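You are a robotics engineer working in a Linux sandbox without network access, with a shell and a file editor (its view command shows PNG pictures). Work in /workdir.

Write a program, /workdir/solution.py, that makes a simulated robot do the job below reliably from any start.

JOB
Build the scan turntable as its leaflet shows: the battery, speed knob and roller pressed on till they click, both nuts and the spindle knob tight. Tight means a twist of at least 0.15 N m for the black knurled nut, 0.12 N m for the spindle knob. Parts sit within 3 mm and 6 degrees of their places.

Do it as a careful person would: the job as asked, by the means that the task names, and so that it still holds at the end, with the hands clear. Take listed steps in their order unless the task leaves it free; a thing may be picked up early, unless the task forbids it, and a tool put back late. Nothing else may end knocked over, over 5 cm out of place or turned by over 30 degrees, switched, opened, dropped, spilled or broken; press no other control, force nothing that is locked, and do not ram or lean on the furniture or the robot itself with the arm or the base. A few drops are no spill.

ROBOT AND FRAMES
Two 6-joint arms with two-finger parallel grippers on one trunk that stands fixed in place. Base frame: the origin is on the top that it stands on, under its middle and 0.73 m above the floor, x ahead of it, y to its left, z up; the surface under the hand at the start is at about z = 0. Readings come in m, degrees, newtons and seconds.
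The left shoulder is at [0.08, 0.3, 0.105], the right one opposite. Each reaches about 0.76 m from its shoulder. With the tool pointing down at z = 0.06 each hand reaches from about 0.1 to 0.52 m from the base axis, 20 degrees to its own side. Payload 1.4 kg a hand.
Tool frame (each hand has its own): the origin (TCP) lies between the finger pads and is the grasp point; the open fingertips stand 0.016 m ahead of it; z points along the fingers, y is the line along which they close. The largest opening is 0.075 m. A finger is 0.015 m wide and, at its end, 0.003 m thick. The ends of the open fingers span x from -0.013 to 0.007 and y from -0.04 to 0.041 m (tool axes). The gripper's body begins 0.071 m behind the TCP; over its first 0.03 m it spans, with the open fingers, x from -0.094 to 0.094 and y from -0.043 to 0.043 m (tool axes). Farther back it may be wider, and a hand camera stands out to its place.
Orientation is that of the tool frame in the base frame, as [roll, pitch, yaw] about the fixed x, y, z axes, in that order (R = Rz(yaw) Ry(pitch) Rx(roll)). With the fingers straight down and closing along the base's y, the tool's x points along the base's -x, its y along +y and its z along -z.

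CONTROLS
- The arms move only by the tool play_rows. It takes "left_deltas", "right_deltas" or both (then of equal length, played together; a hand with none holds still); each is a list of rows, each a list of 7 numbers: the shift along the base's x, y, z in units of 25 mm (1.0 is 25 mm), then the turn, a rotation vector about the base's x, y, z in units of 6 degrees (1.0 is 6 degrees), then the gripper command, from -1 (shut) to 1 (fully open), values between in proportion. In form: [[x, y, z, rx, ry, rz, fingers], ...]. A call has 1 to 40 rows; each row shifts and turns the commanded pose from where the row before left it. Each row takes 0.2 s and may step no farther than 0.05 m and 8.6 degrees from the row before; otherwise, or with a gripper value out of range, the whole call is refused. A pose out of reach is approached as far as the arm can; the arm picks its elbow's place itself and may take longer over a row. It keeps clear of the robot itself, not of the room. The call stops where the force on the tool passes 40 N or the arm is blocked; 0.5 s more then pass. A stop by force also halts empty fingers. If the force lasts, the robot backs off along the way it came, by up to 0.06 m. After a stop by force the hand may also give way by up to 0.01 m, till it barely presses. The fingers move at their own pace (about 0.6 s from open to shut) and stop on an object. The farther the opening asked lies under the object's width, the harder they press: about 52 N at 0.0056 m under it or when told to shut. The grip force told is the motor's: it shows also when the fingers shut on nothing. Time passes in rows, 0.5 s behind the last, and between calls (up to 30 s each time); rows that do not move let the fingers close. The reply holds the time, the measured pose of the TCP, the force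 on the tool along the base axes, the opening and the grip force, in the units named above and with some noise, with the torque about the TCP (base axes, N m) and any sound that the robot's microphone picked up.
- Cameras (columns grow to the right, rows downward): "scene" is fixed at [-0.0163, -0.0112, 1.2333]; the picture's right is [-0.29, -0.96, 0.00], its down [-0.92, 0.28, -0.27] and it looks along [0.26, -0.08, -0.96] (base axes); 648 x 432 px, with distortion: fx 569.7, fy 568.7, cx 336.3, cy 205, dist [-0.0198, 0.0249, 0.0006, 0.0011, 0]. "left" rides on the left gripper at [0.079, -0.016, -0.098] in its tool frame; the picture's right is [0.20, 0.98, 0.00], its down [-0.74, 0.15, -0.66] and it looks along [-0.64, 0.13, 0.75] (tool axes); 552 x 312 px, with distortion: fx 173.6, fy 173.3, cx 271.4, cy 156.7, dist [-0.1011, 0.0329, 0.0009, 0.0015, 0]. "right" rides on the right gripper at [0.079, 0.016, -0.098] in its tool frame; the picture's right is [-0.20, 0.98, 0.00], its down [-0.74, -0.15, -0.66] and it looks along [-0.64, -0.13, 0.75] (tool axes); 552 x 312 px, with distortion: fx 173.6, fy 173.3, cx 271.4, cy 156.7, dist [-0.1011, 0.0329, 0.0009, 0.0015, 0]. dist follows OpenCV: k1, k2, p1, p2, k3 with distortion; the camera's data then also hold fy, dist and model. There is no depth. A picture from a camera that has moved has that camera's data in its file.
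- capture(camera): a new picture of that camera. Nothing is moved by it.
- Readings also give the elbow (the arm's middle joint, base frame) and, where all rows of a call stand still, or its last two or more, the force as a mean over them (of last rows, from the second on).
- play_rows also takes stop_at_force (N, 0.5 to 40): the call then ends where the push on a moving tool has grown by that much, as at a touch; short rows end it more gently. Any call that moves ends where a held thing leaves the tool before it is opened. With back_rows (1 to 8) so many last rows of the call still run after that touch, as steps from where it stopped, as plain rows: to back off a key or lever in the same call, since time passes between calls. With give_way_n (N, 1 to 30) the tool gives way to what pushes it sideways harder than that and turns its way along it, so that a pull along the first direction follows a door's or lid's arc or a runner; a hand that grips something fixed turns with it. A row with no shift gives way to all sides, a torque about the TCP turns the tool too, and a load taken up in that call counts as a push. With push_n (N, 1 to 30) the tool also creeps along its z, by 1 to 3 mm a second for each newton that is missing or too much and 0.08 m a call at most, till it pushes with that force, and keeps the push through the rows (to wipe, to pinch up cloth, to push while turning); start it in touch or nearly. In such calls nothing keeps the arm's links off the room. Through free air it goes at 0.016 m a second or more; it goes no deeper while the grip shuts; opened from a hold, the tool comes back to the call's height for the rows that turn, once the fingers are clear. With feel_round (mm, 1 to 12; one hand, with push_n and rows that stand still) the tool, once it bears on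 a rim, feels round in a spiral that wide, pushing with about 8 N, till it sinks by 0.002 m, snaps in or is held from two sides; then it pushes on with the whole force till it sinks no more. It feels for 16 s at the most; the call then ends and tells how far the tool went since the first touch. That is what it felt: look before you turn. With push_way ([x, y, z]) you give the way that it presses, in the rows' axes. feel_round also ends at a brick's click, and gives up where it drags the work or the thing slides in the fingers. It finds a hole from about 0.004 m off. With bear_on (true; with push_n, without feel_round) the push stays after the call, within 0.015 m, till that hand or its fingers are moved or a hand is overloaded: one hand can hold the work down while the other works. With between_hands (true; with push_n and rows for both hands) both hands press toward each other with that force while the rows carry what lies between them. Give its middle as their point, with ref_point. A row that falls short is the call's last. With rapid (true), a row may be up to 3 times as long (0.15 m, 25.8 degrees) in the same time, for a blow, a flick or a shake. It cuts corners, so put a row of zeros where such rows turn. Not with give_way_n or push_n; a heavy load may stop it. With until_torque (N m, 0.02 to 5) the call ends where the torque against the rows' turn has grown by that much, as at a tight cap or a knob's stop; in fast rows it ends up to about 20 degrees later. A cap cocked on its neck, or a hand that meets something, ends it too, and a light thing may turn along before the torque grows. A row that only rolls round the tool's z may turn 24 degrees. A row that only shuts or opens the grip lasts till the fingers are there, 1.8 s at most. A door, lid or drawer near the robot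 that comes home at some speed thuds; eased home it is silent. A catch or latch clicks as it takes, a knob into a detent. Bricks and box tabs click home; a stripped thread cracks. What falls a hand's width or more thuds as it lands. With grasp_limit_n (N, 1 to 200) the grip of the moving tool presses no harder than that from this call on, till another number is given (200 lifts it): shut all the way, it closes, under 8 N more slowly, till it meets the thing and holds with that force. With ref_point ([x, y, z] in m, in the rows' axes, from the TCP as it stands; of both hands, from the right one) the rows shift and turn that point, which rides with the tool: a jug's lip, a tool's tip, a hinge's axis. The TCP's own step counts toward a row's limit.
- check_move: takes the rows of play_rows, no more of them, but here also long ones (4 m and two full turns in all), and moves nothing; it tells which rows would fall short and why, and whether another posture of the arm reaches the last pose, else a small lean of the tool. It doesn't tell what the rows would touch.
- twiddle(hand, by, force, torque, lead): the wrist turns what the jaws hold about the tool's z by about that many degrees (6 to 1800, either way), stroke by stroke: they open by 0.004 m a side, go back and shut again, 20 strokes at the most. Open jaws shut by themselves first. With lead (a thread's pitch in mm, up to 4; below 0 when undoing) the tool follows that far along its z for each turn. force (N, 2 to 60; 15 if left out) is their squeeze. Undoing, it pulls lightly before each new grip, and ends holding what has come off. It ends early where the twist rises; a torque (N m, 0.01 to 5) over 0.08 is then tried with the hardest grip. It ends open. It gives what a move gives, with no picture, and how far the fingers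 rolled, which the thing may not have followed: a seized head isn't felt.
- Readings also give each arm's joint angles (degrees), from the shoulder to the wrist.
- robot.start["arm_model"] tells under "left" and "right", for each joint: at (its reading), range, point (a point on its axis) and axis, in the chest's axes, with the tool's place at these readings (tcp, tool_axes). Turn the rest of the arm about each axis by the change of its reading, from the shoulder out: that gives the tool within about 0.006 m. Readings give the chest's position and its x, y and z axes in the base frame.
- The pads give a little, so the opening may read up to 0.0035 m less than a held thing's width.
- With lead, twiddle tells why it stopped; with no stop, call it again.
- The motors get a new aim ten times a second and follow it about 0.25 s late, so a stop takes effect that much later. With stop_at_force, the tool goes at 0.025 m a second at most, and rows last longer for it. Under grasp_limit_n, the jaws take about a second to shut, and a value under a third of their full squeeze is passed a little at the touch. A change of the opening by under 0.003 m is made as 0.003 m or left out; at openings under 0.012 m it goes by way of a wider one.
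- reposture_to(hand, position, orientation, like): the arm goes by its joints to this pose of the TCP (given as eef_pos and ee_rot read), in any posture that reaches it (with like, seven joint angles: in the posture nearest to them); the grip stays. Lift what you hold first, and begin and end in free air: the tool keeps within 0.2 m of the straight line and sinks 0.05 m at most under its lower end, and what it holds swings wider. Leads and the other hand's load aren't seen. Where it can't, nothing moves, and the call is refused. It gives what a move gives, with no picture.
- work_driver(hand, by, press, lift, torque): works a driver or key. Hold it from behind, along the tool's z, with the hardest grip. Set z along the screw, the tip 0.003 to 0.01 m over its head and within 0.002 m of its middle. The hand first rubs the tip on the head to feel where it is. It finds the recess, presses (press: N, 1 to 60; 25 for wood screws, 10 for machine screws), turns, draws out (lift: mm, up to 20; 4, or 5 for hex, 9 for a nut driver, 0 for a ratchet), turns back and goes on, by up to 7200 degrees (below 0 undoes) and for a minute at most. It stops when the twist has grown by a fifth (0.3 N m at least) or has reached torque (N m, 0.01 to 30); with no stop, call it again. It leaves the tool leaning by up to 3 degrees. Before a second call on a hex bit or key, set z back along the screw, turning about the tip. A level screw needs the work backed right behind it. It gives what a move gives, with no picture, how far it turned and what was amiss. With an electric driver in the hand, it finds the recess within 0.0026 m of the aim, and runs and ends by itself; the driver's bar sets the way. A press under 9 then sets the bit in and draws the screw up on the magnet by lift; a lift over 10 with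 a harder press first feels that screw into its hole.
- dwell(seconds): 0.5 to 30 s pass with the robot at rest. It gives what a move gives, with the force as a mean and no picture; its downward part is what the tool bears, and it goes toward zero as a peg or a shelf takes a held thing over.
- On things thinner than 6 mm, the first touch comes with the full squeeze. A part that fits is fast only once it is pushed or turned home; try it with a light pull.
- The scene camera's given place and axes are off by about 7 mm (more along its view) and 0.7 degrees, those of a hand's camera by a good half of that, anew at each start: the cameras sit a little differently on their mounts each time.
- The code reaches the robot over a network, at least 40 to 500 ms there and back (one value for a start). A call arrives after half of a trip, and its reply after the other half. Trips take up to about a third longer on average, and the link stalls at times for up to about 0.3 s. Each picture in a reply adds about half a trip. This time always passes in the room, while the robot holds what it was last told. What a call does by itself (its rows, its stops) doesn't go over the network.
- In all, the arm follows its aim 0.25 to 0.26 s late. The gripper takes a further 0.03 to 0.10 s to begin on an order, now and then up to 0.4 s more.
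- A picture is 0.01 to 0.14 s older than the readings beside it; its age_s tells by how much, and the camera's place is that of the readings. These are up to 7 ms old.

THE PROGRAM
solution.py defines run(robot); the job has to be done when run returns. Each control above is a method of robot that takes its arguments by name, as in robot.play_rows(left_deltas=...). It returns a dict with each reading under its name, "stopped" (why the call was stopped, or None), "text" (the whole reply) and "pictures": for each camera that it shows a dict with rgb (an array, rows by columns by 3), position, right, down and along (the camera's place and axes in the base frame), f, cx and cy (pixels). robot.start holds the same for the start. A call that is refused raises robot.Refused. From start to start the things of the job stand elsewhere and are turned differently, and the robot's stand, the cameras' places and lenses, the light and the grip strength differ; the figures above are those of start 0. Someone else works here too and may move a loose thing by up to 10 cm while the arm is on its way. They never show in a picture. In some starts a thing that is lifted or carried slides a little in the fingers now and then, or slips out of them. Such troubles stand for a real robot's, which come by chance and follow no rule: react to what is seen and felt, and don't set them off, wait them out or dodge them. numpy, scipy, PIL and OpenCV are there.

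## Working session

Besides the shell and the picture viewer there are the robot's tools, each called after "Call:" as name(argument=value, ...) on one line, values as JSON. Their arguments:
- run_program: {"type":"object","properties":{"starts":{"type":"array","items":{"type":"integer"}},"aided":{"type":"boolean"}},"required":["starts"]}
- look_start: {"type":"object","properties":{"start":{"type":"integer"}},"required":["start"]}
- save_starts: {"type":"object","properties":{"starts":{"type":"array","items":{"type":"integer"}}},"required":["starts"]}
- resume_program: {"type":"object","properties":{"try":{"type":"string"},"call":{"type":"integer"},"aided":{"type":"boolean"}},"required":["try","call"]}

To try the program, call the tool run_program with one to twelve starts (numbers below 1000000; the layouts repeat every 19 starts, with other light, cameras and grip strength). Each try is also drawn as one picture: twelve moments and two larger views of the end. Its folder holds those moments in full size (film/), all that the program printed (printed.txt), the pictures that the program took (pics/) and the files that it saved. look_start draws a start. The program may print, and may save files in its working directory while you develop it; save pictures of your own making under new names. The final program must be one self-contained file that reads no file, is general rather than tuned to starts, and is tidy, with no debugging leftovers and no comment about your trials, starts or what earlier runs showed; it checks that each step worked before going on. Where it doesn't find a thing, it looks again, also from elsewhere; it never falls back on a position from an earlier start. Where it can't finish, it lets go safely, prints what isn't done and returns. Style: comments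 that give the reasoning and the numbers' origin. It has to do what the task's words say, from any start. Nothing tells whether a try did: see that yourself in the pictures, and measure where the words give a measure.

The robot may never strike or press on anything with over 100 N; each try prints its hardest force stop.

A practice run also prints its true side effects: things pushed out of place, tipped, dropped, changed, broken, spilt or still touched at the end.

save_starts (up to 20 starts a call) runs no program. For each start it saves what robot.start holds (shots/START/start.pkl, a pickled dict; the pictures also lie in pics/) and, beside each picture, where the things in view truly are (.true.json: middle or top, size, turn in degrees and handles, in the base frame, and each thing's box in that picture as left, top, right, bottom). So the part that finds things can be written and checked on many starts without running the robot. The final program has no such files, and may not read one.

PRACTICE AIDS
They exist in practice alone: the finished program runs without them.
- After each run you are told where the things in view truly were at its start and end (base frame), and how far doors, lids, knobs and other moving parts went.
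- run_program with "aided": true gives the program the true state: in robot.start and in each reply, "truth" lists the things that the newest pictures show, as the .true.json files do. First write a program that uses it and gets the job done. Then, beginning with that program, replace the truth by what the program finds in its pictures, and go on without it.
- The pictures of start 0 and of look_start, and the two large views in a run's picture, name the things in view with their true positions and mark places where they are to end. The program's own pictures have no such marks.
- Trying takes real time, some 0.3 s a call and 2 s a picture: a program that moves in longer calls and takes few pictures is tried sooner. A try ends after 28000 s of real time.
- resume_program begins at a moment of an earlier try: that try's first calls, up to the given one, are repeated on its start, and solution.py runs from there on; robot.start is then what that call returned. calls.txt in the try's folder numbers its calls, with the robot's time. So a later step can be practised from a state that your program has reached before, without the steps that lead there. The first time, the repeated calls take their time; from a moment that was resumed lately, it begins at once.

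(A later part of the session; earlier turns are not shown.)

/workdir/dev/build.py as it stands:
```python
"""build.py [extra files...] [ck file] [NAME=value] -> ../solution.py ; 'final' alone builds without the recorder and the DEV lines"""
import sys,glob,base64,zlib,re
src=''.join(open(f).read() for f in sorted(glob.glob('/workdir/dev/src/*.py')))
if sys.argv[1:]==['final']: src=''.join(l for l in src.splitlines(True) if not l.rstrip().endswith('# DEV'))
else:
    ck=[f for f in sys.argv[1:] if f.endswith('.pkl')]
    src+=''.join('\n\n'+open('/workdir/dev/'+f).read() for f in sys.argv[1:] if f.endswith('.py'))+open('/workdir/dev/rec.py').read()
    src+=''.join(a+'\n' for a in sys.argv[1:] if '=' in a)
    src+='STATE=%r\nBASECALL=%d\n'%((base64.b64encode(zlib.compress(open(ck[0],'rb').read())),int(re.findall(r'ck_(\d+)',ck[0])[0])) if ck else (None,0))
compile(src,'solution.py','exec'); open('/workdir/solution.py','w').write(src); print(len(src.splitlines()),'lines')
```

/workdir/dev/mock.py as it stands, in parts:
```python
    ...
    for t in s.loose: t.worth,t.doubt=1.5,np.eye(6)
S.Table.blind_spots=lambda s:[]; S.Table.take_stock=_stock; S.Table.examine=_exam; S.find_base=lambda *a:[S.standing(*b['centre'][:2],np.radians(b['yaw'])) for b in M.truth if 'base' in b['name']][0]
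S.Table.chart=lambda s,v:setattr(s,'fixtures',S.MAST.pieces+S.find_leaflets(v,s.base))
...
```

```bash
cd /workdir/dev && cat src/k_job.py
```

```text
# ---------------------------------------------------------------------------
# The job.
# ---------------------------------------------------------------------------

OVER_PARTS = 0.085  # With the TCP this high, the fingers pass over any loose part, wherever it is.


class Job:
    def __init__(self, robot):
        self.robot, self.arms = robot, [Arm(robot, side) for side in ('left', 'right')]
        self.table, self.done = Table(self.arms), 0
        self.hold = self.thread = None  # The part that is being carried, or else screwed down.
        self.sight = None  # The scan of the scene camera's picture before the last move, with the build in it.
        self.slipped = False  # Whether that move let a part slip.
        self.leads = []  # Where it has left a part that had fallen.
        self.scene_error = np.eye(4)  # From where the scene camera is said to be to where it is.

    # Getting about.

    def travel(self, arm, goal):
        """Takes an arm to these joint angles, with the other one parked."""
        for other in self.arms:
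            if other is not arm:
                self.park(other)
        self.cross(arm, goal)

    def cross(self, arm, goal):
        if not arm.reaches(goal, 0):
            raise Setback(f'the {arm.side} arm cannot reach there')
        load = self.hold.load if self.hold and self.hold.arm is arm else np.zeros((0, 3))
        floor = OVER_PARTS + np.max(-load @ arm.tool[2, :3] - 0.02, initial=0)
        way, lack = arm.route(self.table.terrain(arm), goal, load, floor)
        if lack > 3 * MM: say('route lacks', round(lack * 1e3))  # DEV
        if lack > 0.02:
            raise Setback(f'the {arm.side} arm has no clear way')
        arm.bias = arm.bias * np.exp(-length(goal - arm.goal) / (45 * DEG))  # It holds only near where it was learnt.
        arm.follow(way, 0.8 if len(load) else 1.0)

    def park(self, arm):
        if length(arm.goal - PARKED) > 5 * DEG:
            self.cross(arm, PARKED)

    # Looking.

    def overlook(self):
        """A picture of the scene camera, with the arms out of its way."""
        for arm in self.arms:
            self.park(arm)
        view = View(self.robot.capture(camera='scene')['pictures']['scene'])
        view.pose = self.scene_error @ view.told
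        return view

    def outlooks(self):
        """Pictures of the table by the hands, as each raised arm swings over it."""
        for arm in self.arms:
            for swing in 0, 25, 50:
                arm.follow(np.radians([swing, 0, 80, 85, 90, 0]), 1.0)
                yield arm.look()
            arm.follow(PARKED, 1.0)

    def locate_base(self, overview):
        for view in itertools.chain([overview], self.outlooks()):
            base = find_base(self.table.scan(view, with_build=True), Assembly(self.table.fitted))
            if base is not None:
                self.table.base = base
                return
        raise Setback('the base is nowhere to be seen')

    def vantages(self, arm, target, distances, margin):
        """Postures, in random order and above all loose parts, from which a hand looks down at a point."""
        terrain = self.table.terrain(arm, [block((0, 600), (-700, 700), (0, 55))])
        postures, cameras = arm.vantages(terrain, target, distances, margin)
        return RANDOM.permutation(postures[unit(cameras[:, :3, 3] - target)[:, 2] > 0.5])

    def peer(self, target, earlier=()):
        """A picture of a point by the nearer hand that can see it, 35 degrees or more from the earlier ones; or None."""
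        for arm in sorted(self.arms, key=lambda arm: length(arm.link.points[0] - target)):
            postures = self.vantages(arm, target, (0.16, 0.2, 0.25), 0.015)
            fresh = [(joints, eye) for joints, eye in zip(postures, (arm.link.forward(postures) @ arm.mount)[:, :3, 3])
                     if all(unit(eye - target) @ unit(view.eye - target) < np.cos(35 * DEG) for view in earlier)]
            for joints, eye in fresh[:25]:
                if not self.table.build.hides(target[None], eye)[0] and arm.admits(joints, arm.span):
                    self.travel(arm, joints)
                    return arm.look()

    def calibrate(self):
        """Has each hand look at the base from the postures that tell most about the arm's errors."""
        calibration = Calibration(self.arms, self.table.base)
        for arm in self.arms:
            seen = 0
            for _ in range(14):
                # Until the first pictures are in, the hand may be 2 cm from where it is reckoned.
                distances, margin = ((0.25, 0.29, 0.33), 0.03) if seen < 2 else ((0.18, 0.23, 0.29), 0.015)
                postures = self.vantages(arm, raised(self.table.base, 0.03)[:3, 3], distances, margin)[:60]
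                postures = sorted(postures, key=lambda joints: -calibration.gain(arm, joints))
                self.travel(arm, next((joints for joints in postures if arm.admits(joints, arm.span)), PARKED))
                seen += calibration.learn(arm.look())
                self.table.base = calibration.base()
                if seen == 8:
                    break
            else:
                raise Setback(f'the {arm.side} hand does not recognise the base')

    def get_bearings(self):
        """Finds the base and the fixtures, and calibrates the arms and then the scene camera on the base."""
        view = self.overlook()
        self.locate_base(view)
        first = self.table.base
        self.table.chart(view)
        self.calibrate()
        view, base = self.overlook(), self.table.base
        # The scene camera's given pose is off by about 7 mm and 0.7 degrees.
        fit = search_fit(view, BASE, base, spread(8 * MM, 0.7 * DEG, arm=base[:3, 3] - view.eye))
        note('scene', match=fit.match, pose=fit.pose, first=first, base=base)  # DEV
        if fit.match < 0.55 or length(np.subtract(*view.project(np.array([fit.pose, first])[:, :3, 3]))) > 4:
            raise Setback('the base was moved during calibration')
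        self.scene_error = base @ inverse(fit.pose)
        view.pose = self.scene_error @ view.told
        self.table.chart(view)

    def seek_stray(self, kind, lead):
        """Looks from three sides for a part that lies anyhow near this point; tells whether it is there."""
        table, views = self.table, []
        while len(views) < 3 and (view := self.peer(raised(pose(lead), 8 * MM)[:3, 3], views)):
            views.append(view)
            note('peer', kind=kind, cam=view.pose, tool=view.arm.tool, w=view.arm.opening, lead=lead)  # DEV
        if not views:
            return False
        nearby = lambda thing: length(underneath(thing.shape, thing.pose) - lead) < 0.04
        table.loose = [thing for thing in table.loose if not (thing.shape is kind and thing.fallen and nearby(thing))]
        known = [thing for thing in table.loose if thing.worth > SURE or table.trusts(thing) and not nearby(thing)]
        part = find_stray(kind, [Scan(view, table.fixtures) for view in views], table.solids(known), [table.build] + known, lead)
        note('found', kind=kind, pose=part.pose, gain=part.gain, quality=part.quality, known=[(t.shape, t.pose) for t in known])  # DEV
        # A dark part on the dark plate shows by its edges alone, of which 0.55 or more match.
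        if part.gain + part.quality - 0.15 * sum(overlap(part, old) for old in table.mistakes if old.fallen) < 0.55:
            return False
        part.worth = SURE + part.quality
        table.loose = [thing for thing in table.loose if thing in known or not overlap(thing, part)] + [part]
        return True

    def survey(self, kind):
        """Brings the table up to date, and hunts with the hands for a part of this kind if none shows."""
        table, view = self.table, self.overlook()
        earlier, self.sight = self.sight, table.scan(view, with_build=True)
        if Fit(self.sight.view, table.build.shape, table.base, spread(2 * MM, 0.5 * DEG)).match < 0.45:
            self.locate_base(view)
        table.take_stock(view)
        leads = self.leads + (table.leads(kind, self.sight.news(earlier), 3) if self.slipped else [])
        self.leads, self.slipped = [], False
        if any(self.seek_stray(kind, lead) for lead in leads):
            return
        for target in table.hiding_places(kind):
            if closer := self.peer(target):
                table.examine(closer, target)
        if not any(map(table.trusts, table.parts(kind))):
            known = table.solids([thing for thing in table.loose if thing.worth > SURE])
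            signs = self.sight.evidence([colour for _, _, colours in skin(kind) for colour in colours], known)
            any(self.seek_stray(kind, lead) for lead in table.leads(kind, signs, 5))
        if not table.parts(kind):
            raise Setback(f'no loose {kind.name} is to be seen')

    # Handling.

    def pick(self, move):
        arm, part, kind, table = move.arm, move.part, move.part.shape, self.table
        arm.span, rise = min(WIDEST, move.width + move.spare), headroom(kind, part.pose)
        self.travel(arm, arm.lifted(arm.link.inverse(raised(part.pose @ move.grip, rise)), OVER_PARTS))
        arm.learn()
        table.examine(arm.look(), part.pose[:3, 3])
        if part not in table.parts(kind) or part.worth < SURE:
            raise Setback(f'the {kind.name} is not where it was seen')
        terrain = table.terrain(arm, without=part if part.fallen else None)
        if not np.isfinite(tool_costs(arm, terrain, (part.pose @ move.grip)[None], arm.span, rise, 2 * MM)[0]):
            raise Setback(f'there is no room for this grip on the {kind.name}')
        arm.slide(raised(part.pose @ move.grip, rise))
        drift = np.zeros(3)
        for _ in range(3):
            drift = arm.land(raised(part.pose @ move.grip, 0.5 * MM), drift)
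            # The second view comes from another side, and so mends the first one's error in depth.
            view = arm.look()
            fit = search_fit(view, kind, part.pose, part.doubt + spread(0.5 * MM, 0.2 * DEG), table.around(part))
            note('low', kind=kind, cam=view.pose, tool=arm.tool, w=arm.opening, pose=fit.pose, guess=part.pose, match=fit.match)  # DEV
            if fit.match < 0.4:
                raise Setback(f'the {kind.name} is not between the fingers')
            off, part.pose = length(gap(fit.pose, part.pose)[:2]), fit.pose
            if off < 2 * MM:
                break
        arm.set_fingers(0)
        # The pads give by up to 3.5 mm.
        if not -4.5 * MM < arm.opening - move.width < 2.5 * MM:
            arm.set_fingers(move.width + move.spare)
            table.mistakes.append(copy.copy(part))
            raise Setback(f'the fingers did not close on the {kind.name}')
        self.hold = Hold(arm, part)
        table.loose.remove(part)
        arm.rise(15 * MM)
        if not self.hold.measure([table.build]):
            raise Setback(f'the {kind.name} is not in the fingers as it should be')

    def bring(self, place, height=0.0):
        """Takes the held part to this pose, or above it if the TCP is to be at this height."""
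        arm = self.hold.arm
        self.travel(arm, arm.lifted(arm.link.inverse(place @ inverse(self.hold.grip)), height))
        self.hold.check()

    def let_go(self):
        hold, arm, self.hold = self.hold, self.hold.arm, None
        clear = headroom(hold.kind, hold.thing.pose)
        arm.relax()
        arm.set_fingers(hold.width + 12 * MM)
        arm.rise(clear)

    def set_down(self, place):
        arm = self.hold.arm
        self.bring(raised(place, 20 * MM))
        arm.learn()
        self.hold.measure([self.table.build])
        arm.slide(raised(place, 2 * MM) @ inverse(self.hold.grip))
        for _ in range(4):
            if arm.held_up < 4 * MM:
                arm.slide(raised(arm.sent, -4 * MM))
        kind, rest = self.hold.kind, self.hold.thing.pose
        stands = lean_of(place) < 35 * DEG and carry(place, kind.hull)[:, 2].min() < 2 * MM
        self.table.loose.append(Sighting(kind, levelled(rest) if stands else rest, quality=SURE))
        self.let_go()

    def insert(self, step, turn):
        hold, table = self.hold, self.table
        for attempt, tries in enumerate((8, 16)):
            if attempt:  # The part may have shifted in the fingers.
                self.bring(raised(hold.origin, 20 * MM))
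                hold.measure([table.build])
            above = lambda: raised(table.base @ table.place(step, turn), step.top - step.seat + 10 * MM)
            # A first look from above all pins tells whether the base is still where it was.
            self.bring(above(), 0.15)
            table.sight_base(hold.arm.look(), step, hold.thing)
            self.bring(above())
            hold.arm.learn()
            insertion = Insertion(table, hold, step, turn)
            if (attempt or not insertion.in_doubt) and insertion.run(tries):
                return
        raise Setback(f'the {hold.kind.name} does not go into its place')

    def inspect(self, arm, step, turn, height):
        """Looks whether a part sits in its place, at this height: with the hand that has left it, and in
        doubt from elsewhere."""
        table = self.table
        place = lambda base: base @ levelled(table.place(step, turn), height)
        for attempt in range(3):
            view = self.peer(raised(place(table.base), step.kind.height)[:3, 3]) if attempt else arm.look()
            if not view:
                continue
            base = table.sight_base(view, step, Thing(step.kind, place(table.base)))
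            others = [Thing(Assembly(table.fitted), base)]
            seated = Fit(view, step.kind, place(base), spread(0.6 * MM, 1 * DEG), others)
            astray = search_fit(view, step.kind, place(base), spread(6 * MM, 3 * DEG), others)
            note('inspect', kind=step.kind, cam=view.pose, tool=view.arm.tool, w=view.arm.opening, pose=seated.pose, off=gap(astray.pose, place(base)), match=seated.match, m1=astray.match, count=seated.count)  # DEV
            if seated.match > max(0.45, astray.match - 0.12):
                return True
        if astray.match > 0.55:
            table.loose.append(Sighting(step.kind, astray.pose))
        return False

    def fit(self, step, turn):
        arm = self.hold.arm
        self.insert(step, turn)
        if step.finish == 'screw':
            self.thread, self.hold = Tightening(self.table, self.hold, step, turn), None
            return self.tighten()
        self.let_go()
        if 'snap' not in arm.sounds and not self.inspect(arm, step, turn, step.seat):
            raise Setback(f'the {step.kind.name} does not sit in its place')
        self.table.fitted.append(Thing(step.kind, self.table.place(step, turn)))

    def return_to_thread(self, variety):
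        """After a setback, takes a hand back over the part that was being screwed down."""
        thread = self.thread
        thread.use(*plan_twist(self.table, self.arms, thread.step, variety))
        arm, tool = thread.arm, thread.tools(0.0)
        arm.span, above = thread.hold.width + SPARE, arm.lifted(arm.link.inverse(tool), tool[2, 3] + 20 * MM)
        self.travel(arm, above)
        if not self.inspect(arm, thread.step, thread.turn, thread.place[2, 3]):
            self.thread = None
            raise Setback(f'the {thread.step.kind.name} has come off its thread')
        self.travel(arm, above)
        thread.sight()

    def tighten(self):
        thread = self.thread
        tight = thread.run()
        self.thread, self.hold = None, thread.hold
        if not tight:
            raise Setback(f'the {thread.step.kind.name} is not on its thread')
        self.let_go()
        self.table.fitted.append(Thing(thread.step.kind, self.table.place(thread.step)))

    def put_back(self):
        """Sets the held part down where it came from.  One that had fallen is rather stood on the nearest bare spot."""
        arm, hold = self.hold.arm, self.hold
        arm.rise(hold.kind.height + 0.03)
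        terrain, origin = self.table.terrain(arm), hold.origin[:3, 3]
        spots = [origin] * int(not astray(hold.origin)) + self.table.bare_spots(terrain, hold.kind, origin)
        for spot in spots:
            places = standing(*spot[:2], yaw_of(hold.origin) + YAWS * DEG)
            costs = tool_costs(arm, terrain, places @ inverse(hold.grip), hold.width + 12 * MM, 0.025)
            if costs.min() < 9:
                return self.set_down(places[np.argmin(costs)])
        self.set_down(hold.origin)

    def recover(self):
        """Sets down what is still held, and brings the hands clear."""
        if self.hold and not self.hold.lost:
            self.put_back()
        self.slipped, self.hold = self.slipped or bool(self.hold), None
        for arm in self.arms:
            if length(arm.goal - PARKED) > 5 * DEG:
                arm.relax()
                arm.set_fingers(max(arm.span, arm.opening + 10 * MM))
                arm.rise(0.03)
                self.park(arm)

    def persist(self, action, tries):
        """Runs an action till it gives True, with the count of the setbacks so far as its argument."""
        setbacks, tidy = 0, True
        for _ in range(tries):
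            try:
                if not tidy:
                    self.recover()
                tidy = True
                if action(setbacks):
                    return
            except (Setback, self.robot.Refused) as setback:
                print(f'Trying anew: {setback}.')
                note('setback', text=str(setback), tb=traceback.format_exc())  # DEV
                setbacks, tidy = setbacks + 1, False
        raise Setback('there were too many setbacks')

    def advance(self, step, setbacks):
        """Makes one move for a step; tells whether that completed it."""
        if self.thread:
            self.return_to_thread(0.4 * setbacks)
            self.tighten()
            return True
        self.survey(step.kind)
        move = plan_move(self.table, self.arms, step, 0.4 * setbacks)
        note('move', kind=step.kind, arm=move.arm.side, cost=move.cost, target=move.target, grip=move.grip, pose=move.part.pose)  # DEV
        fallen = move.part.fallen
        self.leads = [underneath(step.kind, move.part.pose)] * int(fallen)
        self.pick(move)
        self.leads = []
        if move.target is None:
            self.fit(step, move.turn)
        else:
            self.set_down(move.target)
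            self.leads = [underneath(step.kind, move.target)] * int(fallen)  # It may roll, or topple again.
        return move.target is None

    def prepare(self):
        for arm in self.arms:
            arm.follow([arm.lifted(arm.joints, 0.22), PARKED], 1.0)
        self.persist(lambda setbacks: self.get_bearings() or True, 3)

    def work(self, step):
        self.persist(lambda setbacks: self.advance(step, setbacks), 12)

    def run(self):
        try:
            self.prepare()
            for step in STEPS:
                self.work(step)
                self.done += 1
        except Setback as setback:
            print(f'Giving up: {setback}.  Not fitted:', ', '.join(step.kind.name for step in STEPS[self.done:]) + '.')
        self.persist(lambda setbacks: self.recover() or True, 3)


def run(robot):
    Job(robot).run()
```

```bash
cd /workdir/dev && cp -r src src_bak13 && python build.py y1.py TRIES=6 && timeout 550 python mock.py 0 2>&1 | tail -20
```

```text
2616 lines
== start 0
54 ller r p2 m90; 81 tery r p3; 107 otor r p2 m90; 131 knob r p2; 156 ller r p2; 181 dler r p2 m90; [217 0] route lacks 4
206 drum r p2 m90; 233 post r p2 m90; 257 post r p2 m90; 281 post r p2 m90; 305 idge r p2 m90; 330 nut r p3 s18 T0.55; 457 nut  p0; s: s.advance(step, setbacks), TRIES) | File "/workdir/solution.py", line 2505, in advance | self.survey(step.kind) | File "/workdir/solution.py", line 2319, in survey | any(self.seek_stray(kind, lead) for lead in table.leads(kind, signs, 5)) | File "/workdir/solution.py", line 1584, in leads | view, build = self.overview.view, Terrain(self.build.pieces + self.rack) | AttributeError: 'O' object has no attribute 'view'
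wall 9 calls 459 sim 0
```

```bash
cd /workdir/dev && cat src/h_table.py && cat rec.py
```

```text
# ---------------------------------------------------------------------------
# What is known of the table.
# ---------------------------------------------------------------------------

MAST = Shape([Cylinder(radius, 0, top, 'dark') for radius, top in ((54, 15), (40, 70), (26, 150))], pitch=9)
LEAFLET = Shape([Box((306, 433), 0, 3, 'white', sign=-1)], pitch=6)
LEANING = pose(0 * UP, about(1, -59 * DEG)) @ pose([0.153, 0, 0])  # A leaflet, from the middle of its foot.
SMALL_PARTS = [kind for kind in KINDS if kind.radius < 0.017]  # From above they look much alike.
SURE = 1.0  # A sighting is worth more than this once a hand's camera has made out its edges.


def find_base(scan, shape):
    """The pose of the base (of this shape, with what is fitted to it), if the view shows it.  Only its
    rings and pins tell one end from the other: 0.76 or more of the edges match, against under 0.5."""
    ahead = lambda p: (p[..., 0] > 0.1) & (p[..., 0] < 0.65) & (np.abs(p[..., 1]) < 0.55)
    doubt = spread([4 * MM, 4 * MM, 8 * MM], [0.7 * DEG, 0.7 * DEG, 4 * DEG])
    fits = [search_fit(scan.view, shape, seen.pose @ standing(0, 0, half), doubt) for half in (0, np.pi)
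            for seen in likeliest(scan.search(BASE, standing(0, 0, np.arange(0, 180, 10) * DEG), ahead, 128, 0.25))[:3]]
    best = max(fits, key=lambda fit: fit.match, default=None)
    note('find_base', fits=[(f.match, f.pose) for f in fits])  # DEV
    return levelled(best.pose) if best and best.match > 0.55 else None


def find_leaflets(view, base):
    """The room that the leaflets take, in strips: ours stands behind the base, the neighbour's to its left."""
    strips, guess = [], standing(base[0, 3] + 0.14, base[1, 3])
    for doubt in spread([0.03, 0.05, MM], [0.1 * DEG, DEG, 2 * DEG]), spread([4 * MM, 0.04, MM], [0.1 * DEG, DEG, DEG]):
        fit = max((search_fit(view, LEAFLET, guess @ LEANING, doubt) for _ in range(3)), key=lambda f: f.match)
        # One that is not made out is given more room.
        place, spare = (fit.pose, 6) if fit.match > 0.5 else (guess @ LEANING, 30)
        strips += [carry(place, block((x, x + 10), (-216 - spare, 216 + spare), (-3, spare))) for x in range(-153, 153, 10)]
        guess = place @ inverse(LEANING) @ pose([0, 0.67, 0])
    return strips


def find_rack(scan, base):
    """The wooden rack's outline, as a flat piece; it is 15 mm thick."""
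    rows, columns = np.nonzero(ndimage.binary_opening(length((scan.tones - TONES['wood']) * TONE_WEIGHTS) < 0.55, iterations=2))
    points = scan.view.on_plane(np.c_[columns, rows], 15 * MM) if len(rows) else np.zeros((0, 3))
    points = points[(np.abs(points[:, 0] - 0.35) < 0.3) & (np.abs(points[:, 1] - base[1, 3]) < 0.45)]
    if len(points) < 100:
        return []
    points = points[length(points - np.median(points, 0)) < 0.11]
    corners = cv2.boxPoints(cv2.minAreaRect(points[:, :2].astype(np.float32)))
    return [np.array([[*corner, z] for corner in corners for z in (0, 15 * MM)])]


class Table:
    """The base's pose, what is fitted to it (in its frame), the loose things, and what stands fixed."""

    def __init__(self, arms):
        self.arms, self.base = arms, None
        self.fitted, self.loose = [Thing(BASE, np.eye(4))], []
        self.fixtures, self.rack, self.clutter = MAST.pieces, [], []
        self.overview = None  # The scan of the scene camera's last picture.
        self.mistakes = []    # Sightings that a closer look did not bear out.

    @property
    def build(self):
        return Thing(Assembly(self.fitted), self.base)

    def chart(self, view):
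        """Finds the fixtures in a picture of the scene camera.  The wall is where the mat ends."""
        self.fixtures = MAST.pieces + find_leaflets(view, self.base)
        scan = self.scan(view)
        wall = view.on_plane(np.argwhere(ndimage.binary_opening(scan.mat, iterations=4))[::20, ::-1])[:, 0].max()
        self.fixtures.append(block((max(wall, self.base[0, 3] + 0.25) / MM, 900), (-900, 900), (0, 600)))
        self.rack = find_rack(scan, self.base)

    def scan(self, view, with_build=False):
        """A scan in which the robot and the fixtures are left out, and mostly the build and the rack too."""
        robot = [piece for arm in self.arms for piece in arm.pieces(arm is not view.arm)]
        return Scan(view, self.fixtures + robot + ([] if with_build else self.build.pieces + self.rack))

    def terrain(self, arm, extra=(), without=None):
        """All that is in this arm's way, with the other arm as a column where it is parked.  Beyond
        our share of the table the neighbour's things are not told apart."""
        y = 300 if arm.side == 'right' else -300
        others = [block((10, 110), (y - 50, y + 50), (0, 450)), block((150, 700), (self.base[1, 3] / MM + 560, 900), (0, 90))]
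        things = [piece for thing in [self.build] + self.loose if thing is not without for piece in thing.pieces]
        return Terrain(self.fixtures + self.rack + self.clutter + things + others + list(extra))

    def is_ours(self, points):
        return (points[..., 0] > 0.02) & (points[..., 0] < 0.72) & (np.abs(points[..., 1] - self.base[1, 3]) < 0.56)

    def needed(self, kind):
        return sum(step.kind is kind for step in STEPS) - sum(thing.shape is kind for thing in self.fitted)

    def foreign(self, place):
        """A malus for what lies well beyond the yellow line, 0.35 m left of the base, where the neighbour's things are."""
        return 4 * np.clip(place[1, 3] - self.base[1, 3] - 0.38, 0, 0.1)

    def trusts(self, thing):
        return thing.worth > 0.6 and not (thing.shape in SMALL_PARTS and self.foreign(thing.pose))

    def parts(self, kind):
        """The loose things that are taken for the parts of this kind, the likeliest first."""
        alike = [thing for thing in self.loose if thing.shape is kind and thing.worth > 0.2]
        return sorted(alike, key=lambda thing: (not self.trusts(thing), -thing.worth))[:self.needed(kind)]

    def take_in(self, scan, wanted):
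        """Where `wanted` holds, forgets the things that are gone and searches by colour for the kinds
        that are not yet accounted for.  Gives the new sightings."""
        self.loose = [thing for thing in self.loose if not (wanted(thing.pose[:3, 3]) and scan.is_bare(thing))]
        kinds = [kind for kind in KINDS if self.needed(kind)
                 > sum(part.worth > SURE and self.trusts(part) for part in self.parts(kind))]
        new = []
        for seen in likeliest([seen for kind in kinds for seen in scan.search(kind, kind.upright, wanted)]):
            mistaken = sum(old.shape is seen.shape and overlap(old, seen) for old in self.mistakes)
            seen.worth = max(0.01, seen.quality - 0.3 * mistaken - self.foreign(seen.pose))
            rivals = [thing for thing in self.loose if overlap(thing, seen)]
            if all(thing.worth < seen.worth for thing in rivals) and not overlap(seen, Thing(BASE, self.base)):
                self.loose = [thing for thing in self.loose if thing not in rivals] + [seen]
                new.append(seen)
        return new

    def take_stock(self, view):
        """Brings all that is loose up to date from a picture of the scene camera."""
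        self.overview = self.scan(view)
        self.take_in(self.overview, self.is_ours)
        self.clutter = [piece for piece in self.overview.strangers(self.loose) if self.is_ours(piece.mean(0))]
        note('stock', cam=view.pose, loose=[(t.shape, t.pose, t.worth) for t in self.loose], clutter=[c.mean(0) for c in self.clutter])  # DEV

    def identify(self, scan, thing):
        """Tells by its edges and colours in a hand's picture what a thing is, and just where.  The right
        kind has 0.6 to 0.95 of its edges matched."""
        view, others, options = scan.view, self.around(thing), []
        if len(view.edge_marks(thing.shape, thing.pose, others)[0]) < 0.5 * len(thing.edges(view.eye)):
            return
        if astray(thing.pose):  # Its colours have been weighed already.
            fit = search_fit(view, thing.shape, thing.pose, thing.doubt + spread(1.5 * MM, 2 * DEG), others)
            note('ident2', kind=thing.shape, match=fit.match, pose=fit.pose, guess=thing.pose, cam=view.pose, tool=view.arm.tool, w=view.arm.opening)  # DEV
            return self.confirm(thing, thing.shape, fit, fit.match > 0.42)
        for kind in SMALL_PARTS if thing.shape in SMALL_PARTS else [thing.shape]:
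            doubt = spread(np.array([5, 5, 0.8]) * MM, np.array([0.3, 0.3, 0.01 if kind.period == 15 else 9]) * DEG)
            guess = levelled(thing.pose)
            # Prints and shadows have edges too, so the place that the colours suggest is tried as well.
            fits = [search_fit(view, kind, guess, doubt, others)]
            fits += [Fit(view, kind, guess, doubt, others, start=seen.pose) for seen in scan.match(kind, guess, 12)]
            for fit in fits:
                colour = max([-0.5] + [seen.quality for seen in scan.match(kind, fit.pose, 2)])
                options.append((fit.match + colour + 0.1 * (kind is thing.shape), kind, fit))
        score, kind, fit = max(options, key=lambda option: option[0])
        note('ident', was=thing.shape, worth=thing.worth, kind=kind, score=score, match=fit.match, pose=fit.pose, guess=thing.pose, cam=view.pose, tool=view.arm.tool, w=view.arm.opening)  # DEV
        self.confirm(thing, kind, fit, min(fit.match, score - 0.15) > 0.58)

    def confirm(self, thing, kind, fit, holds):
        """Takes a thing to be of this kind and where this fit has it, or else to be a mistake."""
        if holds:
            thing.shape, thing.pose, thing.doubt = kind, fit.pose, fit.doubt
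            thing.worth = SURE + fit.match - self.foreign(fit.pose)
            self.loose = [other for other in self.loose if other is thing or not overlap(other, thing)]
            self.clutter = [piece for piece in self.clutter if length(piece.mean(0) - fit.pose[:3, 3]) > kind.radius + 0.02]
        else:
            thing.worth = 0.0
            self.mistakes.append(copy.copy(thing))

    def examine(self, view, centre):
        """Brings the things around a point up to date from a hand's picture: colours propose, edges confirm."""
        scan = self.scan(view)
        wanted = lambda points: (length(points[..., :2] - centre[:2]) < 0.12) & self.is_ours(points)
        for thing in [thing for thing in self.loose if wanted(thing.pose[:3, 3])]:
            self.identify(scan, thing)
        for thing in self.take_in(scan, wanted):
            self.identify(scan, thing)

    def blind_spots(self):
        """The points of the table at which the overview shows neither the mat nor a known thing, amid most others first."""
        view, terrain = self.overview.view, self.terrain(self.arms[0])
        points = np.array([[x, self.base[1, 3] + y, 0] for x in np.arange(0.06, 0.57, 0.03) for y in np.arange(-0.42, 0.43, 0.03)])
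        mat = sample(grown(self.overview.mat, 4).astype(np.uint8), view.project(points))
        points = points[~(view.shows(view.project(points)) & (mat > 0)) & [terrain.is_bare(point, 0.02) for point in points]]
        return sorted(points, key=lambda point: -np.sum(length(points - point) < 0.08))

    def hiding_places(self, kind):
        """Where to look for a part till one is found: at all that has not been made out, and where the
        overview is blind.  Only then will one do that lies near the neighbour's things; else look all over."""
        unsure = [thing for thing in self.parts(kind) + self.loose if thing.worth < SURE]
        near = [thing.pose[:3, 3] for thing in unsure if not self.trusts(thing)] + [piece.mean(0) for piece in self.clutter]
        near += self.blind_spots() + [piece.mean(0) for piece in self.rack] + [thing.pose[:3, 3] for thing in unsure]
        grid = [np.array([x, self.base[1, 3] + y, 0]) for x in (0.08, 0.22, 0.36, 0.5) for y in np.arange(-0.45, 0.5, 0.15)]
        visited = []
        for places, will_do in (([place for place in near if not self.foreign(pose(place))], self.trusts),
                                (near + grid, lambda part: part.worth > 0.6)):
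            for place in places:
                if any(map(will_do, self.parts(kind))):
                    return
                if all(length((place - other)[:2]) > 0.09 for other in visited):
                    visited.append(place)
                    yield place * [1, 1, 0]

    def solids(self, things):
        """The convex pieces of the build, the rack and these things, with their colours."""
        things = [Thing(thing.shape, self.base @ thing.pose) for thing in self.fitted] + things
        return [(piece, solid.colour) for thing in things for piece, solid in zip(thing.pieces, thing.shape.solids)] + [
            (piece, 'wood') for piece in self.rack]

    def leads(self, kind, signs, count):
        """The points on the table or the build about which the scene camera shows most signs of a part, the plainest first."""
        view, build = self.overview.view, Terrain(self.build.pieces + self.rack)
        outline = cv2.convexHull(np.argwhere(ndimage.binary_opening(self.overview.mat, iterations=4))[:, ::-1].astype(np.int32))
        blur = 0.6 * max(kind.radius, kind.height / 2) * view.focus[0] / view.eye[2]
        signs = cv2.GaussianBlur(np.maximum(signs, 0) * cv2.fillConvexPoly(0 * signs, outline, 1), (0, 0), blur)
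        pixels = np.argwhere((signs == cv2.dilate(signs, np.ones((15, 15)))) & (signs > 0.01))[:, ::-1]
        leads, heights = [], np.arange(0.1, -MM, -0.5 * MM)
        for pixel in sorted(pixels, key=lambda pixel: -signs[pixel[1], pixel[0]]):
            ray = np.linspace(view.on_plane(pixel, heights[0]), view.on_plane(pixel, heights[-1]), len(heights))
            leads.append(ray[np.argmax(build.distance(ray) == 0)])
        return [lead for lead in leads if self.is_ours(lead) and not self.foreign(pose(lead))][:count]

    def bare_spots(self, terrain, kind, near):
        """Spots between the robot and the leaflet where a part can stand well clear of all else, nearest first."""
        spots = [np.array([x, y, 0]) for x in np.arange(0.18, 0.47, 0.035) for y in np.arange(-0.42, 0.3, 0.035)]
        spots = [spot for spot in spots if spot[1] < self.base[1, 3] + 0.3 and terrain.is_bare(spot, kind.radius + 0.018)
                 and all(length((spot - arm.link.points[0])[:2]) > 0.17 for arm in self.arms)
                 and self.overview.is_bare(Thing(kind, pose(spot)), 0.9)]
        return sorted(spots, key=lambda spot: length(spot - near))

    def around(self, part):
        """The things that may hide some of a part."""
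        return [self.build] + [other for other in self.loose if other is not part
                               and length(other.pose[:3, 3] - part.pose[:3, 3]) < other.shape.radius + 0.1]

    def host(self, step):
        return next(thing for thing in self.fitted if thing.shape is (step.host or BASE))

    def place(self, step, turn=0.0):
        """Pose of the step's part in the base's frame, once it is fitted."""
        return levelled(self.host(step).pose @ standing(*step.at, turn), step.seat)

    def sight_base(self, view, step, part):
        """The base's pose as this view shows it, with `part` in front; brings the step's host up to date.
        This pose shares the calibration's errors with all else in the view, so they drop out."""
        build = self.build
        away = self.base[:3, 3] - view.eye
        fit = Fit(view, build.shape, self.base, spread(1.5 * MM, 0.4 * DEG, arm=away), [part])
        if fit.count < 100:  # So little of it tells nothing.
            return self.base
        if fit.match < 0.6:  # The base may have been pushed.
            doubt = spread(1 * MM, 0.3 * DEG, arm=away) + spread([6 * MM, 6 * MM, 0], [0, 0, 3 * DEG])
            fit = max(fit, search_fit(view, build.shape, self.base, doubt, [part]), key=lambda f: f.match)
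        note('base', cam=view.pose, tool=view.arm.tool, w=view.arm.opening, pose=fit.pose, match=fit.match, count=fit.count, fitted=[(t.shape, t.pose) for t in self.fitted], part=(part.shape, part.pose))  # DEV
        if fit.match < (0.35 if length(gap(fit.pose, self.base)[:3]) < 5 * MM else 0.65):
            raise Setback('the base is not where it was')
        self.base = levelled(fit.pose)
        if step.host:
            self.sight_host(view, step, part, fit.pose)
        return fit.pose

    def sight_host(self, view, step, part, base):
        """A host has some play in its seat; the platter turns at a touch, with the pegs that are on it."""
        host = self.host(step)
        riders = [thing for thing in self.fitted if thing.shape in (step.host, step.kind)]
        rig, guess = Assembly(Thing(t.shape, inverse(host.pose) @ t.pose) for t in riders), base @ host.pose
        others = [part] + [Thing(t.shape, base @ t.pose) for t in self.fitted if t not in riders]
        turns = np.arange(-15, 16, 3) if step.host is PLATTER else np.zeros(1)
        doubt = spread([0.4 * MM, 0.4 * MM, 0.2 * MM], np.array([0.1, 0.1, 1 + turns.std()]) * DEG)
        seen = max((Fit(view, rig, guess, doubt, others, start=start) for start in guess @ standing(0, 0, turns * DEG)),
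                   key=lambda fit: fit.match)
        if seen.match > 0.45:
            change = levelled(inverse(base) @ seen.pose, host.pose[2, 3]) @ inverse(host.pose)
            for thing in riders:
                thing.pose = change @ thing.pose


# ===== DEV ONLY =====
import pickle, time, traceback, base64, zlib
np.set_printoptions(precision=2,suppress=True,linewidth=200)
class Recorder:
    def __init__(s,robot): s._r=robot; s.start=robot.start; s.Refused=robot.Refused; s.log=[]; s.truth=robot.start.get('truth'); s.notes=[]; s.t=0
    def __getattr__(s,name):
        f=getattr(s._r,name)
        def call(**kw):
            t0=time.time()
            try: r=f(**kw)
            except s.Refused as e: s.log.append((name,kw,('refused',str(e)),0)); raise
            q=dict(r); q['pictures']={k:{a:b for a,b in v.items() if a!='rgb'} for k,v in (r.get('pictures') or {}).items()}
            s.log.append((name,kw,q,time.time()-t0)); s.truth=r.get('truth') or s.truth; s.t=r.get('time_s',s.t)
            return r
        return call
    def dump(s): pickle.dump(dict(start=s.start,log=s.log,notes=s.notes),open('rec.pkl','wb'))
REC=None
def _plain(v):
    if isinstance(v,Shape): return getattr(v,'name','base')
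    if isinstance(v,(list,tuple)): return [_plain(x) for x in v]
    return v.copy() if isinstance(v,np.ndarray) else v
def note(tag,**kw): REC.notes.append(dict(tag=tag,call=len(REC.log),**{k:_plain(v) for k,v in kw.items()}))
def say(*a): print('[%d %.0f]'%(len(REC.log),REC.t),*a)
_run=run
def run(robot):
    global REC
    REC=Recorder(robot); t0=time.time()
    try: _run(REC)
    except Exception: print(' | '.join(l.strip() for l in traceback.format_exc().splitlines() if l.strip('~^ '))[-420:])
    finally: REC.dump(); print('wall %.0f calls %d sim %.0f'%(time.time()-t0,len(REC.log),REC.t))
import io
def _named(): return {id(v):k for k,v in globals().items() if isinstance(v,type) and v.__module__==Recorder.__module__ or isinstance(v,Shape) or type(v).__name__=='Step'}
def checkpoint(obj):
    names=_named()
    class P(pickle.Pickler):
        def persistent_id(s,o): return 'REC' if o is REC else names.get(id(o))
    f=io.BytesIO(); P(f,4).dump(obj); open('ck_%d.pkl'%(len(REC.log)+BASECALL),'wb').write(f.getvalue())
def restore():
    class U(pickle.Unpickler):
        def persistent_load(s,k): return globals()[k]
    return U(io.BytesIO(zlib.decompress(base64.b64decode(STATE)))).load()
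```

```bash
cd /workdir/dev && sed -i 's/^S.Table.blind_spots=lambda s:\[\];/S.Table.leads=lambda *a:[]; S.Table.blind_spots=lambda s:[];/' mock.py && timeout 550 python mock.py 0 4 2>&1 | tail -20
```

```text
== start 0
54 ller r p2 m90; 81 tery r p3; 107 otor r p2 m90; 131 knob r p2; 156 ller r p2; 181 dler r p2 m90; [217 0] route lacks 4
206 drum r p2 m90; 233 post r p2 m90; 257 post r p2 m90; 281 post r p2 m90; 305 idge r p2 m90; 330 nut r p3 s18 T0.55; 457 nut r p3 s18 T0.55; 584 tter r p2 m90; 609 knob r p3 s18 T0.55; 736  peg r p2 m90; 760  peg r p2 m90; 784  peg r p2 m90; wall 13 calls 810 sim 0
== start 4
54 ller l p2 m90; 80 tery l p3; 105 otor r p2 m90; 129 knob l p2; 154 ller l p2; 179 dler l p2 m90; 203 drum r p2 m90; 229 post r p2 m90; 253 post r p2 m90; [288 0] route lacks 5
277 post r p2 m90; [313 0] route lacks 5
302 idge r p2 m90; 326 nut r p3 s18 T0.55; 453 nut r p3 s20 T0.55; [603 0] route lacks 11
592 tter r p2 m90; 617 knob r p3 s18 T0.55; 744  peg r p2 m90; 768  peg r p2 m90; 792  peg r p2 m90; wall 13 calls 818 sim 0
```

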